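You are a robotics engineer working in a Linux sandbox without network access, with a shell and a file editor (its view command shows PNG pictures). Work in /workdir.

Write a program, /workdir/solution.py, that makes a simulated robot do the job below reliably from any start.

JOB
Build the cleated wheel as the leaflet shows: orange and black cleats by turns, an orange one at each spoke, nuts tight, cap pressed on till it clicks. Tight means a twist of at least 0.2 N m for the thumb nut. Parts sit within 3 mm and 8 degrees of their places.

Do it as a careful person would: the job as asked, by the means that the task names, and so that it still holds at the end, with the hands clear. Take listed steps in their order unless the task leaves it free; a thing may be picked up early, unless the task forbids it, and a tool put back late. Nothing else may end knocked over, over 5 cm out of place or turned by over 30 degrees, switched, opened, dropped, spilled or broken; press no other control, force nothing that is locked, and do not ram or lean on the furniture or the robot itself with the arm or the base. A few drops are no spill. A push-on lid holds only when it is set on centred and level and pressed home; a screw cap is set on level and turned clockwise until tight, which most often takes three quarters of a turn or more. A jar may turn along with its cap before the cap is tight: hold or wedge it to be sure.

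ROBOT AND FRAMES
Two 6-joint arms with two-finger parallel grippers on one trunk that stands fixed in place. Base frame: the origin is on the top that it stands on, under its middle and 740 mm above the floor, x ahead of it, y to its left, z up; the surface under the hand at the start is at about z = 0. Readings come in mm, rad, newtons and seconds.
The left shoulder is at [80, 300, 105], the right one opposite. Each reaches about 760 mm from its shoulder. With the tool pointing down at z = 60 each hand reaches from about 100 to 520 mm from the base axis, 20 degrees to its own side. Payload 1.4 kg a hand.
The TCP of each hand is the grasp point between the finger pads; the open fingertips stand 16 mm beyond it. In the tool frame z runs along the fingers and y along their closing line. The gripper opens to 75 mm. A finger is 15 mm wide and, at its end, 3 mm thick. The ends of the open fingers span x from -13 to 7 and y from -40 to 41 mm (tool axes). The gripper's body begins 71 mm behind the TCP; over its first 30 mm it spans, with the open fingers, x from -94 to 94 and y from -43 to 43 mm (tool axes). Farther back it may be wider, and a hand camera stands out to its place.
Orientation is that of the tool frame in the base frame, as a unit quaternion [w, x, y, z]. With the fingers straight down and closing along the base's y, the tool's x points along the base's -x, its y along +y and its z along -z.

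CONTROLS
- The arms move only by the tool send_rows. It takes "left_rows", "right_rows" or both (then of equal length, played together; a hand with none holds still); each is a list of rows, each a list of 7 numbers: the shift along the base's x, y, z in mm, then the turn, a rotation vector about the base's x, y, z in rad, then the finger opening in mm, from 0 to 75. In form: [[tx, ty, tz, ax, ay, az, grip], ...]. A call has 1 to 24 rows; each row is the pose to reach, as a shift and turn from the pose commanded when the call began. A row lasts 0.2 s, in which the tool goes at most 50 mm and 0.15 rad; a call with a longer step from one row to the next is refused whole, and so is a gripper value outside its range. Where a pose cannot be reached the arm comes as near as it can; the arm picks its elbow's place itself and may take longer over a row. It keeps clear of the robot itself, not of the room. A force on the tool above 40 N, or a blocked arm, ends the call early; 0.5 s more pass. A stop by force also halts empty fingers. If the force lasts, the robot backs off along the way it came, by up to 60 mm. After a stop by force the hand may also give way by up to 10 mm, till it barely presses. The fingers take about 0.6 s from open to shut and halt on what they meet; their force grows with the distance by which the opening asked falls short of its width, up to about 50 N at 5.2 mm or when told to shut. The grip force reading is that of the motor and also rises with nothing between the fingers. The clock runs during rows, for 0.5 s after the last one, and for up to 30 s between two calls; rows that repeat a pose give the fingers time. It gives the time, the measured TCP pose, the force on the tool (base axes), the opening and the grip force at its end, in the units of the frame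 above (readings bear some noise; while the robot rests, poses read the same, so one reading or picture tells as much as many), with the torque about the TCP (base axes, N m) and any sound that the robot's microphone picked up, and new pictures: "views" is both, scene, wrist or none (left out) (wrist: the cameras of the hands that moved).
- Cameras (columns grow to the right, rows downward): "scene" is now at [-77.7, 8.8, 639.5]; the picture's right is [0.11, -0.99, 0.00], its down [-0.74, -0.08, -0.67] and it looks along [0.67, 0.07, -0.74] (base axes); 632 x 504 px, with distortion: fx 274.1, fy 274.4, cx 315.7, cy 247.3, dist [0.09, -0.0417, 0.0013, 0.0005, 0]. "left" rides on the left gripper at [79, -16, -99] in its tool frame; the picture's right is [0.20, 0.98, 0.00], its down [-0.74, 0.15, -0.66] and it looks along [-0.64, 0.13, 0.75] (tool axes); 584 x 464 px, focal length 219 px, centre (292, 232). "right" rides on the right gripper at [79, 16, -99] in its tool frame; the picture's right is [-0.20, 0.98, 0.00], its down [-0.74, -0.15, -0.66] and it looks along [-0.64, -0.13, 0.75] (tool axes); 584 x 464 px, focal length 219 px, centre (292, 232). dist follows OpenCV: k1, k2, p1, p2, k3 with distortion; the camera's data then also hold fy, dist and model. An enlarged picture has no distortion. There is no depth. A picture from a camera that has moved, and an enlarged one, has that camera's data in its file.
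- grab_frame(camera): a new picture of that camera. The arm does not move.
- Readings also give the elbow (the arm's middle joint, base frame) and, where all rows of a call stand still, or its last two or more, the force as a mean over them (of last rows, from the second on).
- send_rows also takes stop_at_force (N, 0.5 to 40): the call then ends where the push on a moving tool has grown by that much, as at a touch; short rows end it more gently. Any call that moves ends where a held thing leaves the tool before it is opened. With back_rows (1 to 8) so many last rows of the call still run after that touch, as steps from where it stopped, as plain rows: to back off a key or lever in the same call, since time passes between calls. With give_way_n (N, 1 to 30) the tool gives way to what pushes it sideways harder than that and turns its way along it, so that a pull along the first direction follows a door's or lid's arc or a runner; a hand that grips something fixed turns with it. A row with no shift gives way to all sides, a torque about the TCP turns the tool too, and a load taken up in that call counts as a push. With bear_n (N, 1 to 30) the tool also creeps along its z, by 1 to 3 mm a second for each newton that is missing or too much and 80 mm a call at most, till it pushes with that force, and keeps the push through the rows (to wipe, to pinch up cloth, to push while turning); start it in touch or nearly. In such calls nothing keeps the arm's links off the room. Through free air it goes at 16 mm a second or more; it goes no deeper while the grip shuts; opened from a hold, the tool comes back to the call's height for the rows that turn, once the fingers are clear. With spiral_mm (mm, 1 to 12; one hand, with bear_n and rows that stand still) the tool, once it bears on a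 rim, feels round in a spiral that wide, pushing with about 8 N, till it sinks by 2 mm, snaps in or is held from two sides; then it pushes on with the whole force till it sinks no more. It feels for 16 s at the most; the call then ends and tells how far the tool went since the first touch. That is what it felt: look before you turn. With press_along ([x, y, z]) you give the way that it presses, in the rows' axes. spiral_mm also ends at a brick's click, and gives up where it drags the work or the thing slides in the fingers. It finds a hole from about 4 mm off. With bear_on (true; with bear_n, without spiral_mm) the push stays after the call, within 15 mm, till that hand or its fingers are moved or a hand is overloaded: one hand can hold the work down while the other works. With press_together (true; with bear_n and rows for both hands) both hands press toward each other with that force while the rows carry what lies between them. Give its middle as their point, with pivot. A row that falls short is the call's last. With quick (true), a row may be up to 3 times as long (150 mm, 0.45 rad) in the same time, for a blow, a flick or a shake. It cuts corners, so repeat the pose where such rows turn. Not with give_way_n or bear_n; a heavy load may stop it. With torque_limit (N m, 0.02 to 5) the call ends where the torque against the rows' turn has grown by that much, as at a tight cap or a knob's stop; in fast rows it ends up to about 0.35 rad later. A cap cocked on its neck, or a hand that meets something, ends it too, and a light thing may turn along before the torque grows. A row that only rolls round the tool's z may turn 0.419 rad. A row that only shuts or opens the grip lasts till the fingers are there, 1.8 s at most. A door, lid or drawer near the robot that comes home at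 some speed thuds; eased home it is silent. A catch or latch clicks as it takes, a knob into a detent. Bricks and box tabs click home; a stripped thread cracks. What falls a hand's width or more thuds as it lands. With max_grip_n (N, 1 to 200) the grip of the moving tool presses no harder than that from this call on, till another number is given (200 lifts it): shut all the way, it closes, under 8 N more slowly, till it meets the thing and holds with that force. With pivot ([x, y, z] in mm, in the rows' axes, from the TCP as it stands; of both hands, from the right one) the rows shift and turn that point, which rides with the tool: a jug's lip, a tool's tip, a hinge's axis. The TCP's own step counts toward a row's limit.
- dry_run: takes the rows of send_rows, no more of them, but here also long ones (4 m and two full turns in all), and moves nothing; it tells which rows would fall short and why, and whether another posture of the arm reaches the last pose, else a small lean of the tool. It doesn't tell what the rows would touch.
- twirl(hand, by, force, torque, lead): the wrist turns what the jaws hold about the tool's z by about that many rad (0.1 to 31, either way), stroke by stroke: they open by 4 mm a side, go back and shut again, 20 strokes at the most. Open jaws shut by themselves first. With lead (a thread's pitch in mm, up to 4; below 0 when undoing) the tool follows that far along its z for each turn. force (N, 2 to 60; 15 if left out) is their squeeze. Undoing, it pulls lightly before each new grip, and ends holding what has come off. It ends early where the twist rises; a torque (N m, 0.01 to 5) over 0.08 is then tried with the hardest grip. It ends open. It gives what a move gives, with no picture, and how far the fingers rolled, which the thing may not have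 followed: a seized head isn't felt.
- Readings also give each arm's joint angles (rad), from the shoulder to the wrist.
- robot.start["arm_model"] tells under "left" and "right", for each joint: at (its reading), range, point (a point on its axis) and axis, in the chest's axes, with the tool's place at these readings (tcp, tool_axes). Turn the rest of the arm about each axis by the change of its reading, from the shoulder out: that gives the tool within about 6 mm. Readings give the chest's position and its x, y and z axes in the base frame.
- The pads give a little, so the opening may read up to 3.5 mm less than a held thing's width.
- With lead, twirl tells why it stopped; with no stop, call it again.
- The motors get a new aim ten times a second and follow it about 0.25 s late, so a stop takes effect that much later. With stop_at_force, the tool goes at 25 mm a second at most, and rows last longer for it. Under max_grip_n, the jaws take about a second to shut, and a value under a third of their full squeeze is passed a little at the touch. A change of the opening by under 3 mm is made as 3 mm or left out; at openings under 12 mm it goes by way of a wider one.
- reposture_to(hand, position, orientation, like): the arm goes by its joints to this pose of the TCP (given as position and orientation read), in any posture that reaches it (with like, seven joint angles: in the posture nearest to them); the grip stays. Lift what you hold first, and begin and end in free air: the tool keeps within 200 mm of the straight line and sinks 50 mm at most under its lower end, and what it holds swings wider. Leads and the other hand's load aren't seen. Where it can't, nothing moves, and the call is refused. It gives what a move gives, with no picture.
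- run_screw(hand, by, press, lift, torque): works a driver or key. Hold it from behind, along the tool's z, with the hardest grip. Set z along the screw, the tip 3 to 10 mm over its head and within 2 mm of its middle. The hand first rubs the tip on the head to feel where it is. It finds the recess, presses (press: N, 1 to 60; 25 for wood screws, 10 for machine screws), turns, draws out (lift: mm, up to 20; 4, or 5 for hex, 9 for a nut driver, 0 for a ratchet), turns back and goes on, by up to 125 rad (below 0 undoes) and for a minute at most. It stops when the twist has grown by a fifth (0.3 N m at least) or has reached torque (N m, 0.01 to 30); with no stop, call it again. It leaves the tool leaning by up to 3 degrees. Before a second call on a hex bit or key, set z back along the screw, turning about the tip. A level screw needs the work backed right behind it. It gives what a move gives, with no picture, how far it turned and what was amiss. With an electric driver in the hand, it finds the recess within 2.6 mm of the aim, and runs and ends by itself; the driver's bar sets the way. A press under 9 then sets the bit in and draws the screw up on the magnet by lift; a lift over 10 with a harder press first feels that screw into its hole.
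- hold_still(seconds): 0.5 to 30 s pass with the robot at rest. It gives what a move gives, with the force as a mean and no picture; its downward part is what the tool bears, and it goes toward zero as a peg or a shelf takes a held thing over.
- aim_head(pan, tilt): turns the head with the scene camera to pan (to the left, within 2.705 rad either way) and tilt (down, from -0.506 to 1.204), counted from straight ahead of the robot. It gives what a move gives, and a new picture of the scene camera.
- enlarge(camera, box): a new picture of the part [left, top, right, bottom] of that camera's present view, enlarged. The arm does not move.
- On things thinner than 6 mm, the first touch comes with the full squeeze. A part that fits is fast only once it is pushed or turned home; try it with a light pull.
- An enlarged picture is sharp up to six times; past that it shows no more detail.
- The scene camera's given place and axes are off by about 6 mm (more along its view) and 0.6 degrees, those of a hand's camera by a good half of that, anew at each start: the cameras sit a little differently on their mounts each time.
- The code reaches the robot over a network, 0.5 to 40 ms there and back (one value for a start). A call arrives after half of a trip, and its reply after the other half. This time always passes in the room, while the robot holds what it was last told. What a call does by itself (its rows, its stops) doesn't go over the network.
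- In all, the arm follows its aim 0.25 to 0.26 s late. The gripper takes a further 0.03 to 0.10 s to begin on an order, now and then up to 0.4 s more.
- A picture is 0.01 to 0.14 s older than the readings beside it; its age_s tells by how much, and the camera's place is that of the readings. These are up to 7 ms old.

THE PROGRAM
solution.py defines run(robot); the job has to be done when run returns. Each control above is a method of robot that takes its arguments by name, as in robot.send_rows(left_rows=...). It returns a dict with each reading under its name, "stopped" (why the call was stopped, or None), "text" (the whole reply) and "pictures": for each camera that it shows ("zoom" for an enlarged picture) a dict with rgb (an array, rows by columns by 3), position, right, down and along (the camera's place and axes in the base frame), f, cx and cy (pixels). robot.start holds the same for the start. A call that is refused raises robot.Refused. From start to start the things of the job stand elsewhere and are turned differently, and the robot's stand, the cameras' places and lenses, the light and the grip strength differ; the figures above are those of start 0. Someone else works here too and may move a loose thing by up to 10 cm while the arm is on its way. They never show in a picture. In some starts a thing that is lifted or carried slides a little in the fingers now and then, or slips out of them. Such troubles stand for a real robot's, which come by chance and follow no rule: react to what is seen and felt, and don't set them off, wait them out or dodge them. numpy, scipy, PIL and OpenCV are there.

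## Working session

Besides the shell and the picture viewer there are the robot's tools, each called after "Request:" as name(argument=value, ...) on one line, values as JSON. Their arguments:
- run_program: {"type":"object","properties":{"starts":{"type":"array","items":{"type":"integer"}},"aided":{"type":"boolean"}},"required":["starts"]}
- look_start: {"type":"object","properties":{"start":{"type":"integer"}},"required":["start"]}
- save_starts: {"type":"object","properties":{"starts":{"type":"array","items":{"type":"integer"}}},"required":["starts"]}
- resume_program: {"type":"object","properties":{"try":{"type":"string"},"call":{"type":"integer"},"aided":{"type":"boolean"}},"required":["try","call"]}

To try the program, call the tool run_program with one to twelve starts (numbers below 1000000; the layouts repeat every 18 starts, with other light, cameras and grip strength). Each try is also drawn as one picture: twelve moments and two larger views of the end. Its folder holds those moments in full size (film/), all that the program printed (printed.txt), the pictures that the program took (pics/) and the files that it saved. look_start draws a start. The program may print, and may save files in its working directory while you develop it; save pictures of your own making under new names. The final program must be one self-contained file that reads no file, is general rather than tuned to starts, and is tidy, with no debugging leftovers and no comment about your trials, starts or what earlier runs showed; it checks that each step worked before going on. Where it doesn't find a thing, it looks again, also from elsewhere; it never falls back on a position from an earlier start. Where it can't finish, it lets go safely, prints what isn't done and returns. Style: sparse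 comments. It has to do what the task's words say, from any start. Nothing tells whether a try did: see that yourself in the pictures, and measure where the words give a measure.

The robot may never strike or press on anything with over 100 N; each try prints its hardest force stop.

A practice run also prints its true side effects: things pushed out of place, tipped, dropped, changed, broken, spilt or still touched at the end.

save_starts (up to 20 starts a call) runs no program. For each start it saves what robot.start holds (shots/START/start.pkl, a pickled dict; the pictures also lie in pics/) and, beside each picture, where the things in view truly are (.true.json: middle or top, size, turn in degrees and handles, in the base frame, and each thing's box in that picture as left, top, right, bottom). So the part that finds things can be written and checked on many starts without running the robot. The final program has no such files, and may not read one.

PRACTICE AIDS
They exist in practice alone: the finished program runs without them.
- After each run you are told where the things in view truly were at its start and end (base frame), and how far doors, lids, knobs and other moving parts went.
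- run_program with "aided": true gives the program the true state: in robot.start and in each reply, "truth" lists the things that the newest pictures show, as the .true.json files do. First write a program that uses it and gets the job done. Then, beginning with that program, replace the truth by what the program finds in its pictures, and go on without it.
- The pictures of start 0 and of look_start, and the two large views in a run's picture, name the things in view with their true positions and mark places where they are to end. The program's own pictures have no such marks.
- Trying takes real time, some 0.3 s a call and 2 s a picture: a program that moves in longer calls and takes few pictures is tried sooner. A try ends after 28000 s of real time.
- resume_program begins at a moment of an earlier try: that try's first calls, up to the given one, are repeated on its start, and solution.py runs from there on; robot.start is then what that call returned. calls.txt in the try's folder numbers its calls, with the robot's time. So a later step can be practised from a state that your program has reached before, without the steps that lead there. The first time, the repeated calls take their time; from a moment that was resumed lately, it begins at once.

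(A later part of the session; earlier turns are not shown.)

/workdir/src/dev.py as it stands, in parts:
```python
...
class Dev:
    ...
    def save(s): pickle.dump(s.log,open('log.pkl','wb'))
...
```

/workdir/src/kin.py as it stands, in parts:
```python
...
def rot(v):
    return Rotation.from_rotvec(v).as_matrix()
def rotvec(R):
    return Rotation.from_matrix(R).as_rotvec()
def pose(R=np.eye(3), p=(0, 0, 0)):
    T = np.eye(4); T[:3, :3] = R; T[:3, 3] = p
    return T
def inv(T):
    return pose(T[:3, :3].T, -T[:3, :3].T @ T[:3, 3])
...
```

View /workdir/tmp/a.png

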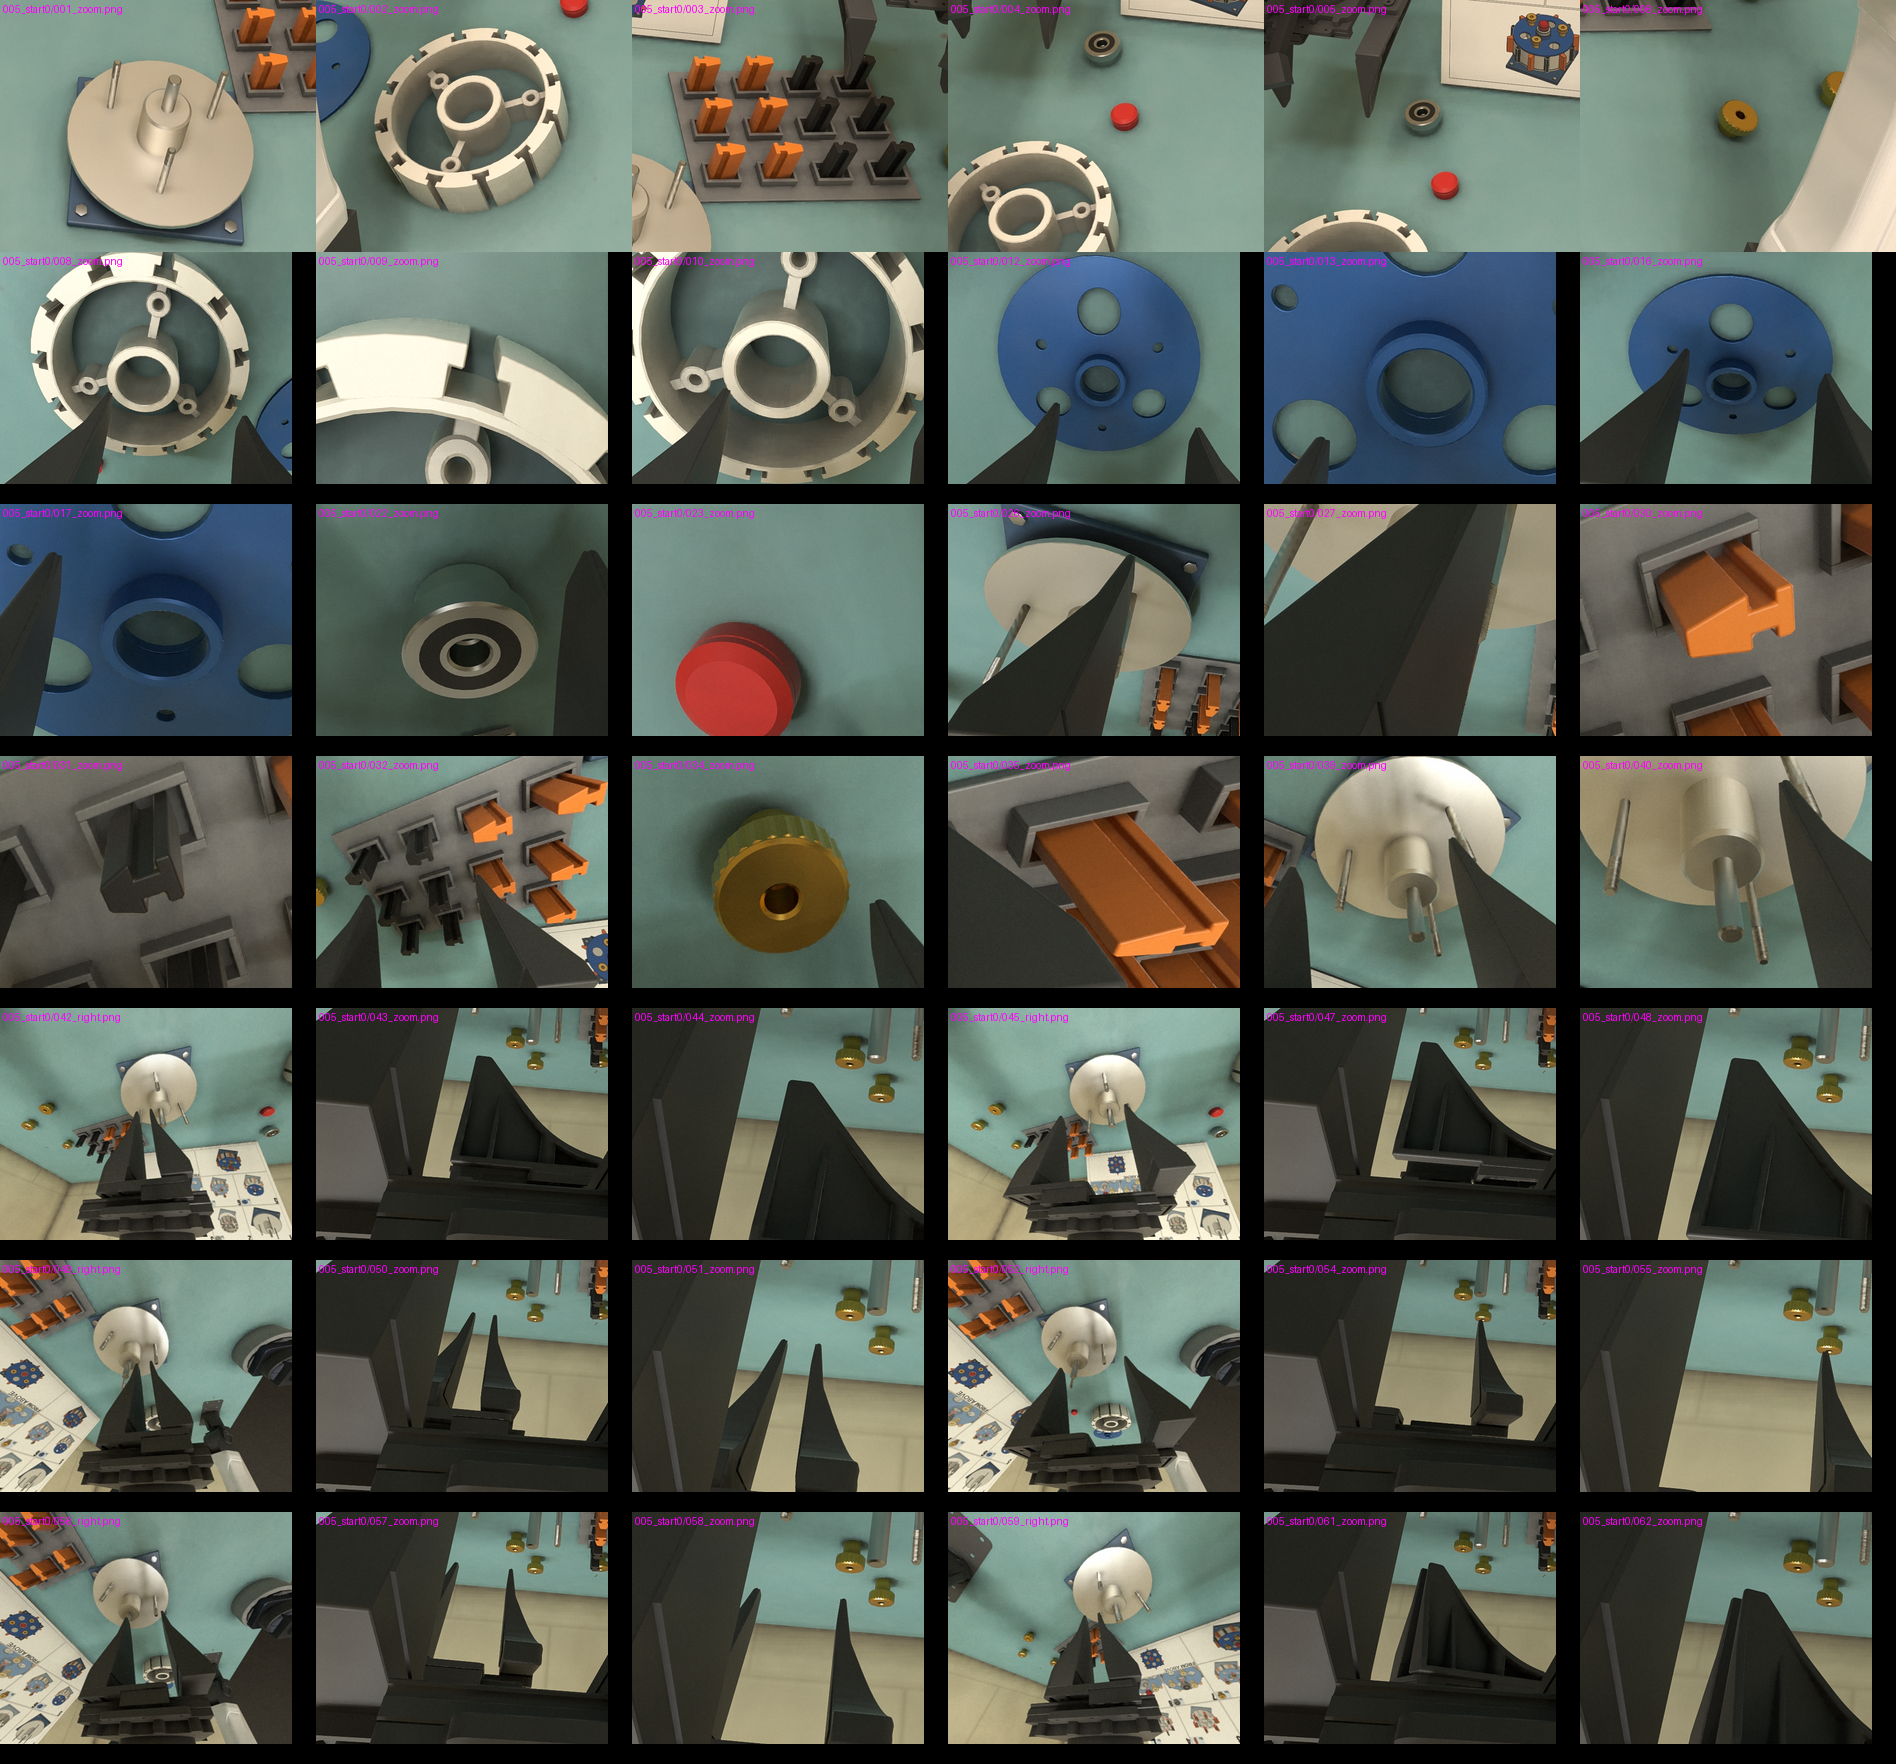

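```bash
cd /workdir; cat > tools/rect.py <<'EOF'
import sys,json,cv2,numpy as np
sys.path.insert(0,'/workdir/src')
from PIL import Image
from kin import *
def load(f):
    c=json.load(open(f+'.json')); c['rgb']=np.array(Image.open(f+'.png').convert('RGB')); return c
def camT(c):
    u,_,v=np.linalg.svd(np.array([c['right'],c['down'],c['along']]).T); return pose(u@v,c['position'])
def rect(c,M,half,n=600,T=None,grid=None):
    T=camT(c) if T is None else T
    g=(np.arange(n)+.5)/n*2*half-half
    x,y=np.meshgrid(g,-g); P=np.stack([x,y,0*x,1+0*x],-1)@(inv(T)@M).T
    im=cv2.remap(c['rgb'],(c['f']*P[...,0]/P[...,2]+c['cx']-.5).astype('f4'),(c['f']*P[...,1]/P[...,2]+c['cy']-.5).astype('f4'),cv2.INTER_CUBIC)
    if grid:
        o=im.copy()
        for k in range(-int(half/grid),int(half/grid)+1):
            p=int(round(k*grid/half*n/2+n/2-.5)); col=(255,0,0) if k%5==0 else (0,0,255)
            cv2.line(o,(p,0),(p,n),col); cv2.line(o,(0,p),(n,p),col)
        im=cv2.addWeighted(im,.75,o,.25,0)
    return im
EOF
cat > tmp/r.py <<'EOF'
import sys; sys.path.insert(0,'tools')
from rect import *
P='runs/005_start0/pics/'
a=rect(load(P+'002_zoom'),pose(rot(Z*np.radians(-95)),(252,250,46)),90,grid=5)
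b=rect(load(P+'009_zoom'),pose(rot(Z*np.radians(175)),(188,256,46)),20,grid=1)
c=rect(load(P+'030_zoom'),pose(rot(Z*np.radians(-82)),(361,-220,49)),25,grid=1)
d=rect(load(P+'031_zoom'),pose(rot(Z*np.radians(-82)),(368,-270,49)),25,grid=1)
e=rect(load(P+'012_zoom'),pose(rot(Z*np.radians(-114)),(292,446,4)),90,grid=5)
f=rect(load(P+'001_zoom'),pose(rot(Z*np.radians(-90)),(275,-70,25)),100,grid=5)
Image.fromarray(np.vstack([np.hstack([a,b,c]),np.hstack([d,e,f])])).save('tmp/a.png')
EOF
python3 tmp/r.py
```

```text
(no output)
```

View /workdir/tmp/a.png

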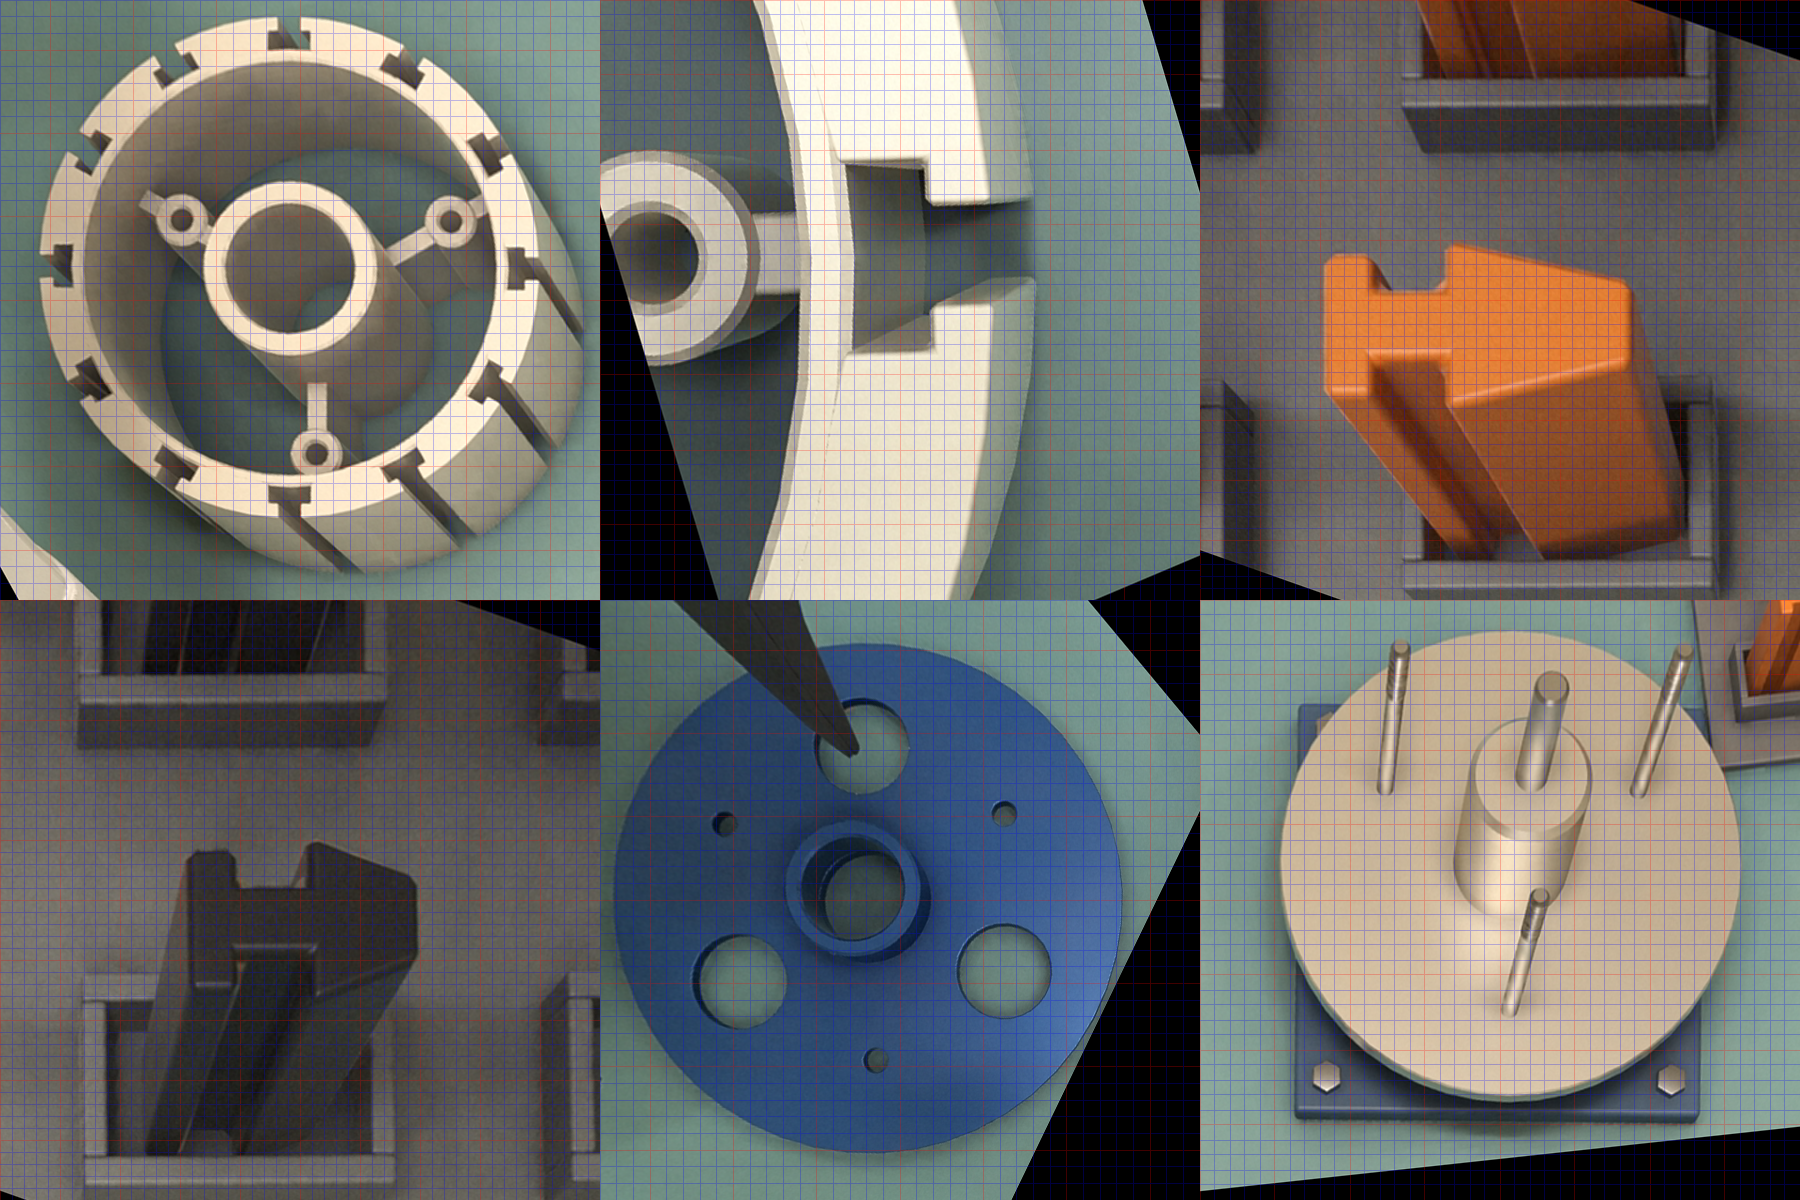

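```bash
cd /workdir; cat > src/vis.py <<'EOF'
import cv2
import numpy as np
from kin import *

CELL = 0.25


def apply(T, P):
    return np.asarray(P, float) @ T[:3, :3].T + T[:3, 3]


def twist(x):
    return pose(rot(x[3:]), x[:3])


def untwist(T):
    return np.r_[T[:3, 3], rotvec(T[:3, :3])]


def flat(x, y, z=0.0, yaw=0.0):
    return pose(rot(Z * yaw), (x, y, z))


def unit(v):
    return v / np.maximum(np.linalg.norm(v, axis=-1, keepdims=True), 1e-9)


def polar(r, angle):
    return np.array([r * np.cos(angle), r * np.sin(angle)])


class Shape:
    """A part as edge samples for fitting and as a height field for telling what hides what."""

    def __init__(self, reach, pitch):
        self.reach, self.pitch = reach, pitch
        axis = np.arange(-reach, reach + CELL, CELL, dtype='f4')
        self.x, self.y = np.meshgrid(axis, axis, indexing='ij')
        self.low, self.high = np.full_like(self.x, 1e3), np.full_like(self.x, -1e3)
        self.span = [1e3, -1e3]
        self.edges = np.zeros((0, 7))
        self.tubes = []

    def fill(self, mask, low, high):
        mask = cv2.erode(mask.astype('u1'), np.ones((3, 3), 'u1'), borderValue=0) > 0
        self.low = np.where(mask, np.minimum(self.low, low + CELL), self.low)
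        self.high = np.where(mask, np.maximum(self.high, high - CELL), self.high)
        self.span = [self.low.min(), self.high.max()]

    def within(self, r, at=(0, 0)):
        return np.hypot(self.x - at[0], self.y - at[1]) < r

    def inside(self, outline):
        corners = np.round((np.array(outline)[:, ::-1] + self.reach) / CELL).astype('i4')
        return cv2.fillPoly(np.zeros(self.x.shape, 'u1'), [corners], 1) > 0

    def add(self, P, D, bright):
        """bright is 1 or -1 where the picture is brighter left or right of the edge, seen from above."""
        self.edges = np.vstack([self.edges, np.c_[P, np.broadcast_to(D, P.shape), np.full(len(P), bright)]])

    def line(self, a, b, bright=0):
        a, b = np.array(a, float), np.array(b, float)
        length = np.linalg.norm(b - a)
        n = max(1, int(length / self.pitch + 0.37))
        trim = min(0.6 / length, 0.4)
        self.add(a + np.outer(trim + (1 - 2 * trim) * (np.arange(n) + 0.5) / n, b - a), unit(b - a), bright)

    def outline(self, corners, z, bright=0):
        for a, b in zip(corners[:-1], corners[1:]):
            self.line((*a, z), (*b, z), bright)

    def ring(self, r, z, at=(0, 0), bright=0):
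        a = np.linspace(0, 2 * np.pi, max(10, int(2 * np.pi * r / self.pitch)), endpoint=False)
        self.add(np.c_[polar(r, a).T + at, 0 * a + z], np.c_[-np.sin(a), np.cos(a), 0 * a], bright)

    def tube(self, r, low, high, at=(0, 0)):
        n = max(1, int((high - low) / self.pitch + 0.37))
        self.tubes += [(*at, low + (high - low) * (i + 0.5) / n, r) for i in range(n)]

    def samples(self, eye):
        if not self.tubes:
            return self.edges
        tubes = np.array(self.tubes)
        out = eye[:2] - tubes[:, :2]
        swing = np.arccos(np.minimum(tubes[:, 3] / np.linalg.norm(out, axis=1), 1))
        rest = np.tile([0, 0, 1, 0], (len(tubes), 1))
        sides = [np.c_[tubes[:, :2] + polar(tubes[:, 3], np.arctan2(out[:, 1], out[:, 0]) + s * swing).T, tubes[:, 2], rest]
                 for s in (1, -1)]
        return np.vstack([self.edges, *sides])

    def holds(self, P):
        i = np.clip(((P[..., :2] + self.reach) / CELL + 0.5).astype(int), 0, len(self.x) - 1)
        return (P[..., 2] > self.low[i[..., 0], i[..., 1]]) & (P[..., 2] < self.high[i[..., 0], i[..., 1]])

    def hides(self, P, eye):
        ray = unit(eye - P) + 1e-9
        box = np.array([[-self.reach, -self.reach, self.span[0]], [self.reach, self.reach, self.span[1]]])
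        cuts = (box[:, None] - P) / ray
        near = np.maximum(cuts.min(0).max(1), 0.6)
        far = np.minimum(cuts.max(0).min(1), np.linalg.norm(eye - P, axis=1))
        hidden = far > near
        t = near[hidden, None] + np.outer((far - near)[hidden], np.linspace(0, 1, 60) ** 1.4)
        hidden[hidden] = self.holds(P[hidden, None] + t[..., None] * ray[hidden, None]).any(1)
        return hidden


class View:
    """A picture without distortion and its pinhole."""

    def __init__(self, picture):
        self.rgb = np.asarray(picture['rgb'])
        self.f = float(picture['f'])
        self.centre = np.array([picture['cx'], picture['cy']]) - 0.5
        self.size = np.array(self.rgb.shape[1::-1])
        u, _, v = np.linalg.svd(np.array([picture['right'], picture['down'], picture['along']]).T)
        self.given = pose(u @ v, picture['position'])
        self.tone = np.sqrt(self.rgb.astype('f4') + 10) * 10
        self.blurs, self.maps = {}, {}

    def pixel(self, P):
        return self.f * P[..., :2] / np.maximum(P[..., 2:], 1.0) + self.centre

    def shows(self, P, margin=4):
        uv = self.pixel(P)
        return (P[..., 2] > 1) & (uv > margin).all(-1) & (uv < self.size - 1 - margin).all(-1)

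    def blurred(self, sigma):
        if sigma not in self.blurs:
            self.blurs[sigma] = cv2.GaussianBlur(self.tone, (0, 0), sigma)
        return self.blurs[sigma]

    def steps(self, uv, normal, bright, span):
        """The four best steps of colour on each sample's normal: offsets in pixels and strengths up to 1."""
        stride = int(2 ** np.clip(np.floor(np.log2(span / 10)), 0, 3))
        n = int(span / stride) + 3
        s = np.arange(-n, n + 1) * stride
        line = uv[:, None] + s[:, None] * normal[:, None]
        side = stride * normal[:, None, ::-1] * (1, -1)
        profile = sum(cv2.remap(self.blurred(0.7 * stride), (line + k * side).astype('f4'), None, cv2.INTER_LINEAR,
                                borderMode=cv2.BORDER_REPLICATE) for k in (-2, 0, 2)) / 3
        across = cv2.remap(self.blurred(0.7 * stride), (line + side).astype('f4'), None, cv2.INTER_LINEAR, borderMode=cv2.BORDER_REPLICATE) - cv2.remap(self.blurred(0.7 * stride), (line - side).astype('f4'), None, cv2.INTER_LINEAR, borderMode=cv2.BORDER_REPLICATE)
        slope = profile[:, 2:] - profile[:, :-2]
        size = np.linalg.norm(slope, axis=2)
        a, b, c = size[:, :-2], size[:, 1:-1], size[:, 2:]
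        good = (b > a) & (b >= c) & (bright[:, None] * slope[:, 1:-1].sum(2) >= 0)
        good &= np.linalg.norm(across[:, 2:-2], axis=2) < 0.5 * b + 1.5
        offset = s[2:-2] + stride * 0.5 * (a - c) / np.minimum(a - 2 * b + c, -1e-6)
        strength = good * b ** 3 / (b ** 3 + 7.0 ** 3) * (0.6 + 0.4 * np.tanh(b / 30))
        best = np.argsort(-strength, axis=1)[:, :4]
        return np.take_along_axis(offset * good, best, 1), np.take_along_axis(strength, best, 1)

    def edge_maps(self, spread):
        """Nearness to an edge, for each of eight directions of its normal."""
        if spread not in self.maps:
            tone = self.blurred(1.4)
            gx, gy = cv2.Sobel(tone, -1, 1, 0) / 4, cv2.Sobel(tone, -1, 0, 1) / 4
            xx, yy, xy = (gx * gx).sum(2), (gy * gy).sum(2), (gx * gy).sum(2)
            angle = np.arctan2(2 * xy, xx - yy)
            strength = (xx + yy) ** 1.5 / ((xx + yy) ** 1.5 + 5.0 ** 3)
            disc = cv2.getStructuringElement(cv2.MORPH_ELLIPSE, (spread | 1, spread | 1))
            maps = [strength * np.maximum(np.cos(angle - k * np.pi / 4), 0) ** 3 for k in range(8)]
            maps = np.array([cv2.GaussianBlur(cv2.dilate(m.astype('f4'), disc), (0, 0), spread / 3) for m in maps])
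            self.maps[spread] = maps - 0.5 * maps.mean(0)
        return self.maps[spread]


def normals(P, D):
    """Picture normals of edges given in camera axes, pointing to their left."""
    along = unit(D[..., :2] * P[..., 2:] - P[..., :2] * D[..., 2:])
    return along[..., ::-1] * (1, -1)


def visible(view, shape, T, others=()):
    """Edge samples of a shape at T that neither it nor the others, (shape, pose), hide; poses in camera axes."""
    edges = shape.samples(inv(T)[:3, 3])
    edges = edges[view.shows(apply(T, edges[:, :3]))]
    for other, at in [(shape, T), *others]:
        back = inv(at)
        edges = edges[~other.hides(apply(back @ T, edges[:, :3]), back[:3, 3])]
    return edges


def rate(view, edges, poses, spread):
    """How well the edges lie on the picture's edges at each of many poses."""
    edges = edges[::len(edges) // 250 + 1]
    maps = view.edge_maps(int(np.clip(spread, 3, 25)))
    scores = []
    for T in np.array_split(poses, len(poses) // 1000 + 1):
        turn = T[:, :3, :3].transpose(0, 2, 1)
        P = edges[:, :3] @ turn + T[:, None, :3, 3]
        n = normals(P, edges[:, 3:6] @ turn)
        k = np.round(np.arctan2(n[..., 1], n[..., 0]) * 8 / np.pi).astype(int) % 8
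        uv = np.clip(view.pixel(P) + 0.5, 0, view.size - 1).astype(int)
        scores.append((maps[k, uv[..., 1], uv[..., 0]] * view.shows(P)).mean(1))
    return np.concatenate(scores)


def fit(terms, place, x, prior, widths):
    """Move x till the edges of each term (view, edges), posed by place(x), lie on the picture's edges.

    prior is the information matrix of x about zero; widths are the search widths in mm, coarse to fine.
    Gives x, the pictures' information on x, and each term's support per sample.
    """
    x = np.array(x, float)
    for width in widths:
        found = []
        for (view, edges), T in zip(terms, place(x)):
            P = apply(T, edges[:, :3])
            uv, n = view.pixel(P), normals(P, edges[:, 3:6] @ T[:3, :3].T)
            sigma = max(width * view.f / np.median(P[:, 2]), 0.8)
            found.append((uv, n, sigma, *view.steps(uv, n, edges[:, 6], 2.5 * sigma)))
        base = place(x)
        moved = [place(x + step) for step in 1e-5 * np.eye(len(x))]
        slopes = [np.array([(m[k] - base[k])[:3] for m in moved]) / 1e-5 for k in range(len(terms))]
        for _ in range(3):
            info, pull, support = np.zeros_like(prior), -prior @ x, []
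            for (view, edges), T, slope, (uv, n, sigma, offset, strength) in zip(terms, place(x), slopes, found):
                P = apply(T, edges[:, :3])
                gap = offset - ((view.pixel(P) - uv) * n).sum(1)[:, None]
                w = strength * np.exp(-0.5 * (gap / sigma) ** 2)
                support.append(w.max(1))
                w = w * w / np.maximum(w.max(1, keepdims=True), 1e-9)
                w /= (w.sum(1, keepdims=True) + 0.25) * sigma ** 2 * (1 + len(edges) / 60)
                g = view.f / P[:, 2:] * np.c_[n, -(n * P[:, :2]).sum(1) / P[:, 2]]
                J = (g[:, :, None] * np.c_[edges[:, :3], np.ones(len(P))][:, None]).reshape(-1, 12) @ slope.reshape(-1, 12).T
                info += J.T @ (w.sum(1)[:, None] * J)
                pull += J.T @ (w * gap).sum(1)
            x += np.linalg.solve(info + prior, pull)
    return x, info, support
EOF
cat > src/shapes.py <<'EOF'
from vis import *
THIRDS = np.radians([30, 150, 270])
def turned(points, angle):
    return np.array(points) @ rot(Z * angle)[:2, :2].T
def box(x, y):
    return [(-x, -y), (x, -y), (x, y), (-x, y), (-x, -y)]
DR=dict(ro=74.93,lip=71.,back=65.2,neck=3.4,head=6.4,ri=62.3,ho=25.7,hi=19.6,hz=46.,br=48.,bo=7.2,bi=3.6,bz=28.,top=46.)
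def drum(d=DR):
    s = Shape(76, 3.5); top=d['top']
    gap=np.arcsin(d['neck']/d['ro'])
    half=[(d['back'],d['head']),(d['lip'],d['head']),(d['lip'],d['neck'])]
    arc=polar(d['ro'],np.linspace(gap,np.pi/6-gap,5)).T
    seg=np.vstack([half,arc,turned(np.array(half[::-1])*(1,-1),np.pi/6)])
    solid=s.within(d['back']+.3)&~s.within(d['ri'])|s.within(d['ho'])&~s.within(d['hi'])
    for k in range(12):
        o=turned(seg,k*np.pi/6); s.outline(o,top,1); solid|=s.inside(o)
        s.outline(turned([(d['back'],-4),(d['back'],4)],k*np.pi/6),top,1)
        s.outline(o[3:8],0)
        for c in (o[3],o[7]): s.line((*c,3),(*c,top-3))
    s.fill(solid,0,top)
    s.ring(d['ri'],top,bright=-1); s.ring(d['ho'],d['hz'],bright=1); s.ring(d['hi'],d['hz'],bright=-1)
    for a in THIRDS:
        at=polar(d['br'],a)
        s.ring(d['bi'],d['bz'],at,-1); s.ring(d['bo'],d['bz'],at,1)
        s.fill((s.within(d['bo'],at)|s.inside(turned(np.add(box(19,3),(44,0)),a)))&~s.within(d['bi'],at),0,d['bz'])
    return s
CL=dict(head=6.,t=4.,neck=2.8,n=10.2,w=6.9,tip=3.5,L=25.,L2=19.,h=45.)
def cleat(d=CL,low=False):
    s=Shape(26,1.5); L=d['L2'] if low else d['L']
    half=np.array([(0,-d['head']),(d['t'],-d['head']),(d['t'],-d['neck']),(d['n'],-d['neck']),(d['n'],-d['w']),(L,-d['tip'])])
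    o=np.vstack([half,half[::-1]*(1,-1),half[:1]])
    s.outline(o,d['h']); s.outline(o,0); s.fill(s.inside(o),0,d['h'])
    s.pitch=2.5
    for k in (0,1,4,5,6,7,10,11): s.line((*o[k],1),(*o[k],d['h']-1))
    return s
PL=dict(ro=76.,t=4.,wr=14.,wd=46.,hr=3.6,hd=48.,co=20.,cz=15.,ci=15.,iz=15.)
def plate(d=PL):
    s=Shape(77,3)
    solid=s.within(d['ro'])&~s.within(d['ci'])
    s.ring(d['ro'],d['t']); s.ring(d['ro'],0.3); s.ring(d['co'],d['cz']); s.ring(d['ci'],d['iz']);s.ring(d['ci'],.3)
    for a in THIRDS:
        for r,at in ((d['wr'],polar(-d['wd'],a)),(d['hr'],polar(d['hd'],a))):
            s.ring(r,d['t'],at); s.ring(r,0.3,at); solid&=~s.within(r,at)
    s.fill(solid,0,d['t']); s.fill(solid&s.within(d['co']),0,d['cz'])
    return s
ST=dict(b=62.,bz=8.,dr=69.,dz=25.,hr=18.,hz=67.,hc=16.,cz=69.,sr=5.,sz=105.,tr=3.,tz=95.,td=48.,tt=2.2,st=4.)
def stand(d=ST):
    s=Shape(76,3)
    s.outline(box(d['b'],d['b']),d['bz']); s.outline(box(d['b'],d['b']),0); s.fill(s.inside(box(d['b'],d['b'])),0,d['bz'])
    s.ring(d['dr'],d['dz'],bright=1); s.fill(s.within(d['dr']),d['dz']-4,d['dz'])
    s.ring(d['hr'],d['dz']); s.ring(d['hr'],d['hz']); s.ring(d['hc'],d['cz']); s.tube(d['hr'],d['dz'],d['hz']); s.fill(s.within(d['hr']),0,d['hz']); s.fill(s.within(d['hc']),0,d['cz'])
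    s.ring(d['sr'],d['cz']); s.ring(d['st'],d['sz']); s.tube(d['sr'],d['cz'],d['sz']-2); s.fill(s.within(d['sr']),0,d['sz']-1)
    for a in THIRDS:
        at=polar(d['td'],a)
        s.ring(d['tr'],d['dz'],at); s.ring(d['tt'],d['tz'],at); s.tube(d['tr'],d['dz'],d['tz']-2,at); s.fill(s.within(d['tr'],at),0,d['tz']-1)
    return s
EOF
cat > tools/dims.py <<'EOF'
import sys; sys.path.insert(0,'/workdir/tools')
from rect import *
from shapes import *
import itertools
np.set_printoptions(precision=2,suppress=True,linewidth=170)
def draw(view,edges,T,sup=None,im=None,k=1):
    im=cv2.resize(view.rgb,None,fx=k,fy=k,interpolation=cv2.INTER_CUBIC) if im is None else im
    uv=(view.pixel(apply(T,edges[:,:3]))+.5)*k-.5
    for i,p in enumerate(uv):
        c=(0,255,0) if sup is None or sup[i]>.3 else (255,0,0)
        cv2.circle(im,tuple(int(v) for v in np.round(p*16)),16,c,-1,cv2.LINE_AA,4)
    return im
def grid(ims,cols,out):
    h=max(i.shape[0] for i in ims);w=max(i.shape[1] for i in ims)
    M=np.zeros((h*((len(ims)+cols-1)//cols),w*cols,3),'u1')
    for k,i in enumerate(ims): M[k//cols*h:k//cols*h+i.shape[0],k%cols*w:k%cols*w+i.shape[1]]=i
    Image.fromarray(M).save(out)
def locate(v,s,T,r=15,st=1.5,yaws=(-.06,-.03,0,.03,.06),widths=(2,1,.5,.3)):
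    e=visible(v,s,T); g=np.arange(-r,r+.1,st)
    C=np.array([pose(p=(a,b,0))@T@flat(0,0,0,y) for y in yaws for a in g for b in g])
    T=C[rate(v,e,C,2*st*v.f/T[2,3]).argmax()]; e=visible(v,s,T)
    x,_,sup=fit([(v,e)],lambda x:[T@twist(x)],np.zeros(6),np.diag([.01]*3+[400]*3),widths)
    return T@twist(x)
def dims(make,d,free,views,Ts,widths=(1,.6,.4,.25,.2,.2),rotprior=400,extra=None):
    d=dict(d); Ts=list(Ts); nv=len(views); T0=list(Ts)
    for width in widths:
        H=np.zeros((6*nv+len(free),)*2); b=np.zeros(len(H))
        mk=make if isinstance(make,list) else [make]*nv
        cache={m:(m(d),[m({**d,k:d[k]+1e-5}) for k in free]) for m in set(mk)}
        ims=[]
        for i,(v,T) in enumerate(zip(views,Ts)):
            s,sd=cache[mk[i]]
            eye=inv(T)[:3,3]; e=s.samples(eye); ok=v.shows(apply(T,e[:,:3]))&~s.hides(e[:,:3],eye)
            dP=[(q.samples(eye)[ok,:3]-e[ok,:3])/1e-5 for q in sd]; e=e[ok]
            dP=[np.tile(a,(len(e),1)) for a in np.eye(3)]+[np.cross(a,e[:,:3]) for a in np.eye(3)]+dP
            P=apply(T,e[:,:3]); uv=v.pixel(P); n=normals(P,e[:,3:6]@T[:3,:3].T); sg=max(width*v.f/np.median(P[:,2]),.8)
            off,stg=v.steps(uv,n,e[:,6],2.5*sg); w=stg*np.exp(-.5*(off/sg)**2); sup=w.max(1); w=w*w/np.maximum(w.max(1,keepdims=True),1e-9); w/=(w.sum(1,keepdims=True)+.25)*sg**2
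            g=v.f/P[:,2:]*np.c_[n,-(n*P[:,:2]).sum(1)/P[:,2]]@T[:3,:3]
            J=np.array([(g*a).sum(1) for a in dP]).T; idx=np.r_[6*i:6*i+6,6*nv:len(H)]
            H[np.ix_(idx,idx)]+=J.T@(w.sum(1)[:,None]*J); b[idx]+=J.T@(w*off).sum(1)
            pr=np.array([.01]*3+[rotprior]*3); H[idx[:6],idx[:6]]+=pr; b[idx[:6]]+=pr*untwist(inv(T)@T0[i])
            ims.append(draw(v,e,T,sup))
        H[6*nv:,6*nv:]+=np.eye(len(free))*.3
        x=np.linalg.solve(H,b)*1.3
        Ts=[T@twist(x[6*i:6*i+6]) for i,T in enumerate(Ts)]
        for k,a in zip(free,x[6*nv:]): d[k]+=a
    sd=np.sqrt(np.diag(np.linalg.inv(H)))[6*nv:]
    print({k:f'{d[k]:.2f}±{a:.2f}' for k,a in zip(free,sd)})
    return d,Ts,ims
EOF
cat > tmp/d1.py <<'EOF'
import sys; sys.path.insert(0,'tools')
from dims import *
P='runs/005_start0/pics/'
V=lambda *a:[View(load(P+f'{k:03d}_zoom')) for k in a]
out=[]
for make,d,fixed,vs,W in ((drum,DR,['ro'],V(2,8,10,9),flat(252,250,0,np.radians(-95))),(plate,PL,['ro'],V(12,16,13),flat(292,446,0,np.radians(-114))),(stand,ST,['td'],V(1,39,40,26)+[View(load('runs/004_start0/pics/025_zoom'))],flat(282,-68,0,-np.pi/2))):
    s=make(d); Ts=[locate(v,s,inv(v.given)@W) for v in vs]
    d,Ts,ims=dims(make,d,[k for k in d if k not in fixed],vs,Ts,widths=(2,2,1.5,1,1,.6,.4,.25,.2,.2) if make is stand else (1,.6,.4,.25,.2,.2))
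    for v,T in zip(vs,Ts): x=untwist(inv(W)@v.given@T); print(x[:3],np.degrees(x[3:]))
    out+=ims
grid(out,4,'tmp/a.png')
EOF
time python3 tmp/d1.py
```

```text
{'lip': '70.67±0.04', 'back': '65.44±0.04', 'neck': '3.44±0.02', 'head': '6.37±0.04', 'ri': '61.83±0.02', 'ho': '26.03±0.03', 'hi': '19.43±0.03', 'hz': '44.49±0.22', 'br': '47.96±0.04', 'bo': '7.97±0.03', 'bi': '3.38±0.03', 'bz': '26.50±0.22', 'top': '44.81±0.22'}
[-3.75 10.63  0.19] [ 0.58  0.28 -0.19]
[1.21 4.8  1.18] [ 0.46 -1.29  1.94]
[1.21 4.77 1.15] [ 0.46 -1.3   1.9 ]
[1.32 4.73 0.24] [ 0.31 -1.41  1.91]
{'t': '3.81±0.07', 'wr': '14.15±0.02', 'wd': '45.72±0.03', 'hr': '3.71±0.03', 'hd': '48.14±0.05', 'co': '18.90±0.03', 'cz': '14.97±0.10', 'ci': '14.43±0.03', 'iz': '15.01±0.10'}
[-9.24 -0.02  0.64] [0.8  0.44 2.33]
[-9.25  0.37  1.86] [1.   0.32 1.97]
[-9.52  0.14  0.18] [1.09 0.54 2.27]
{'b': '62.90±0.09', 'bz': '7.41±0.10', 'dr': '75.33±0.05', 'dz': '30.47±0.17', 'hr': '18.74±0.03', 'hz': '72.86±0.21', 'hc': '17.73±1.83', 'cz': '71.50±1.83', 'sr': '4.95±0.04', 'sz': '104.99±0.33', 'tr': '1.35±0.02', 'tz': '95.34±0.20', 'tt': '1.76±0.06', 'st': '4.79±0.11'}
[ 3.85 -1.78  6.75] [ 0.28  0.32 -0.63]
[ 10.52 -11.57  11.  ] [-2.79 -1.69  1.97]
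[  9.74 -11.11  10.27] [-2.69 -1.48  1.87]
[ 7.75 -1.29  5.77] [0.19 4.26 2.34]
[ -7.05 -12.06  -7.23] [-2.26  1.9   1.21]
real	0m26.007s
user	0m25.150s
sys	0m0.992s
```

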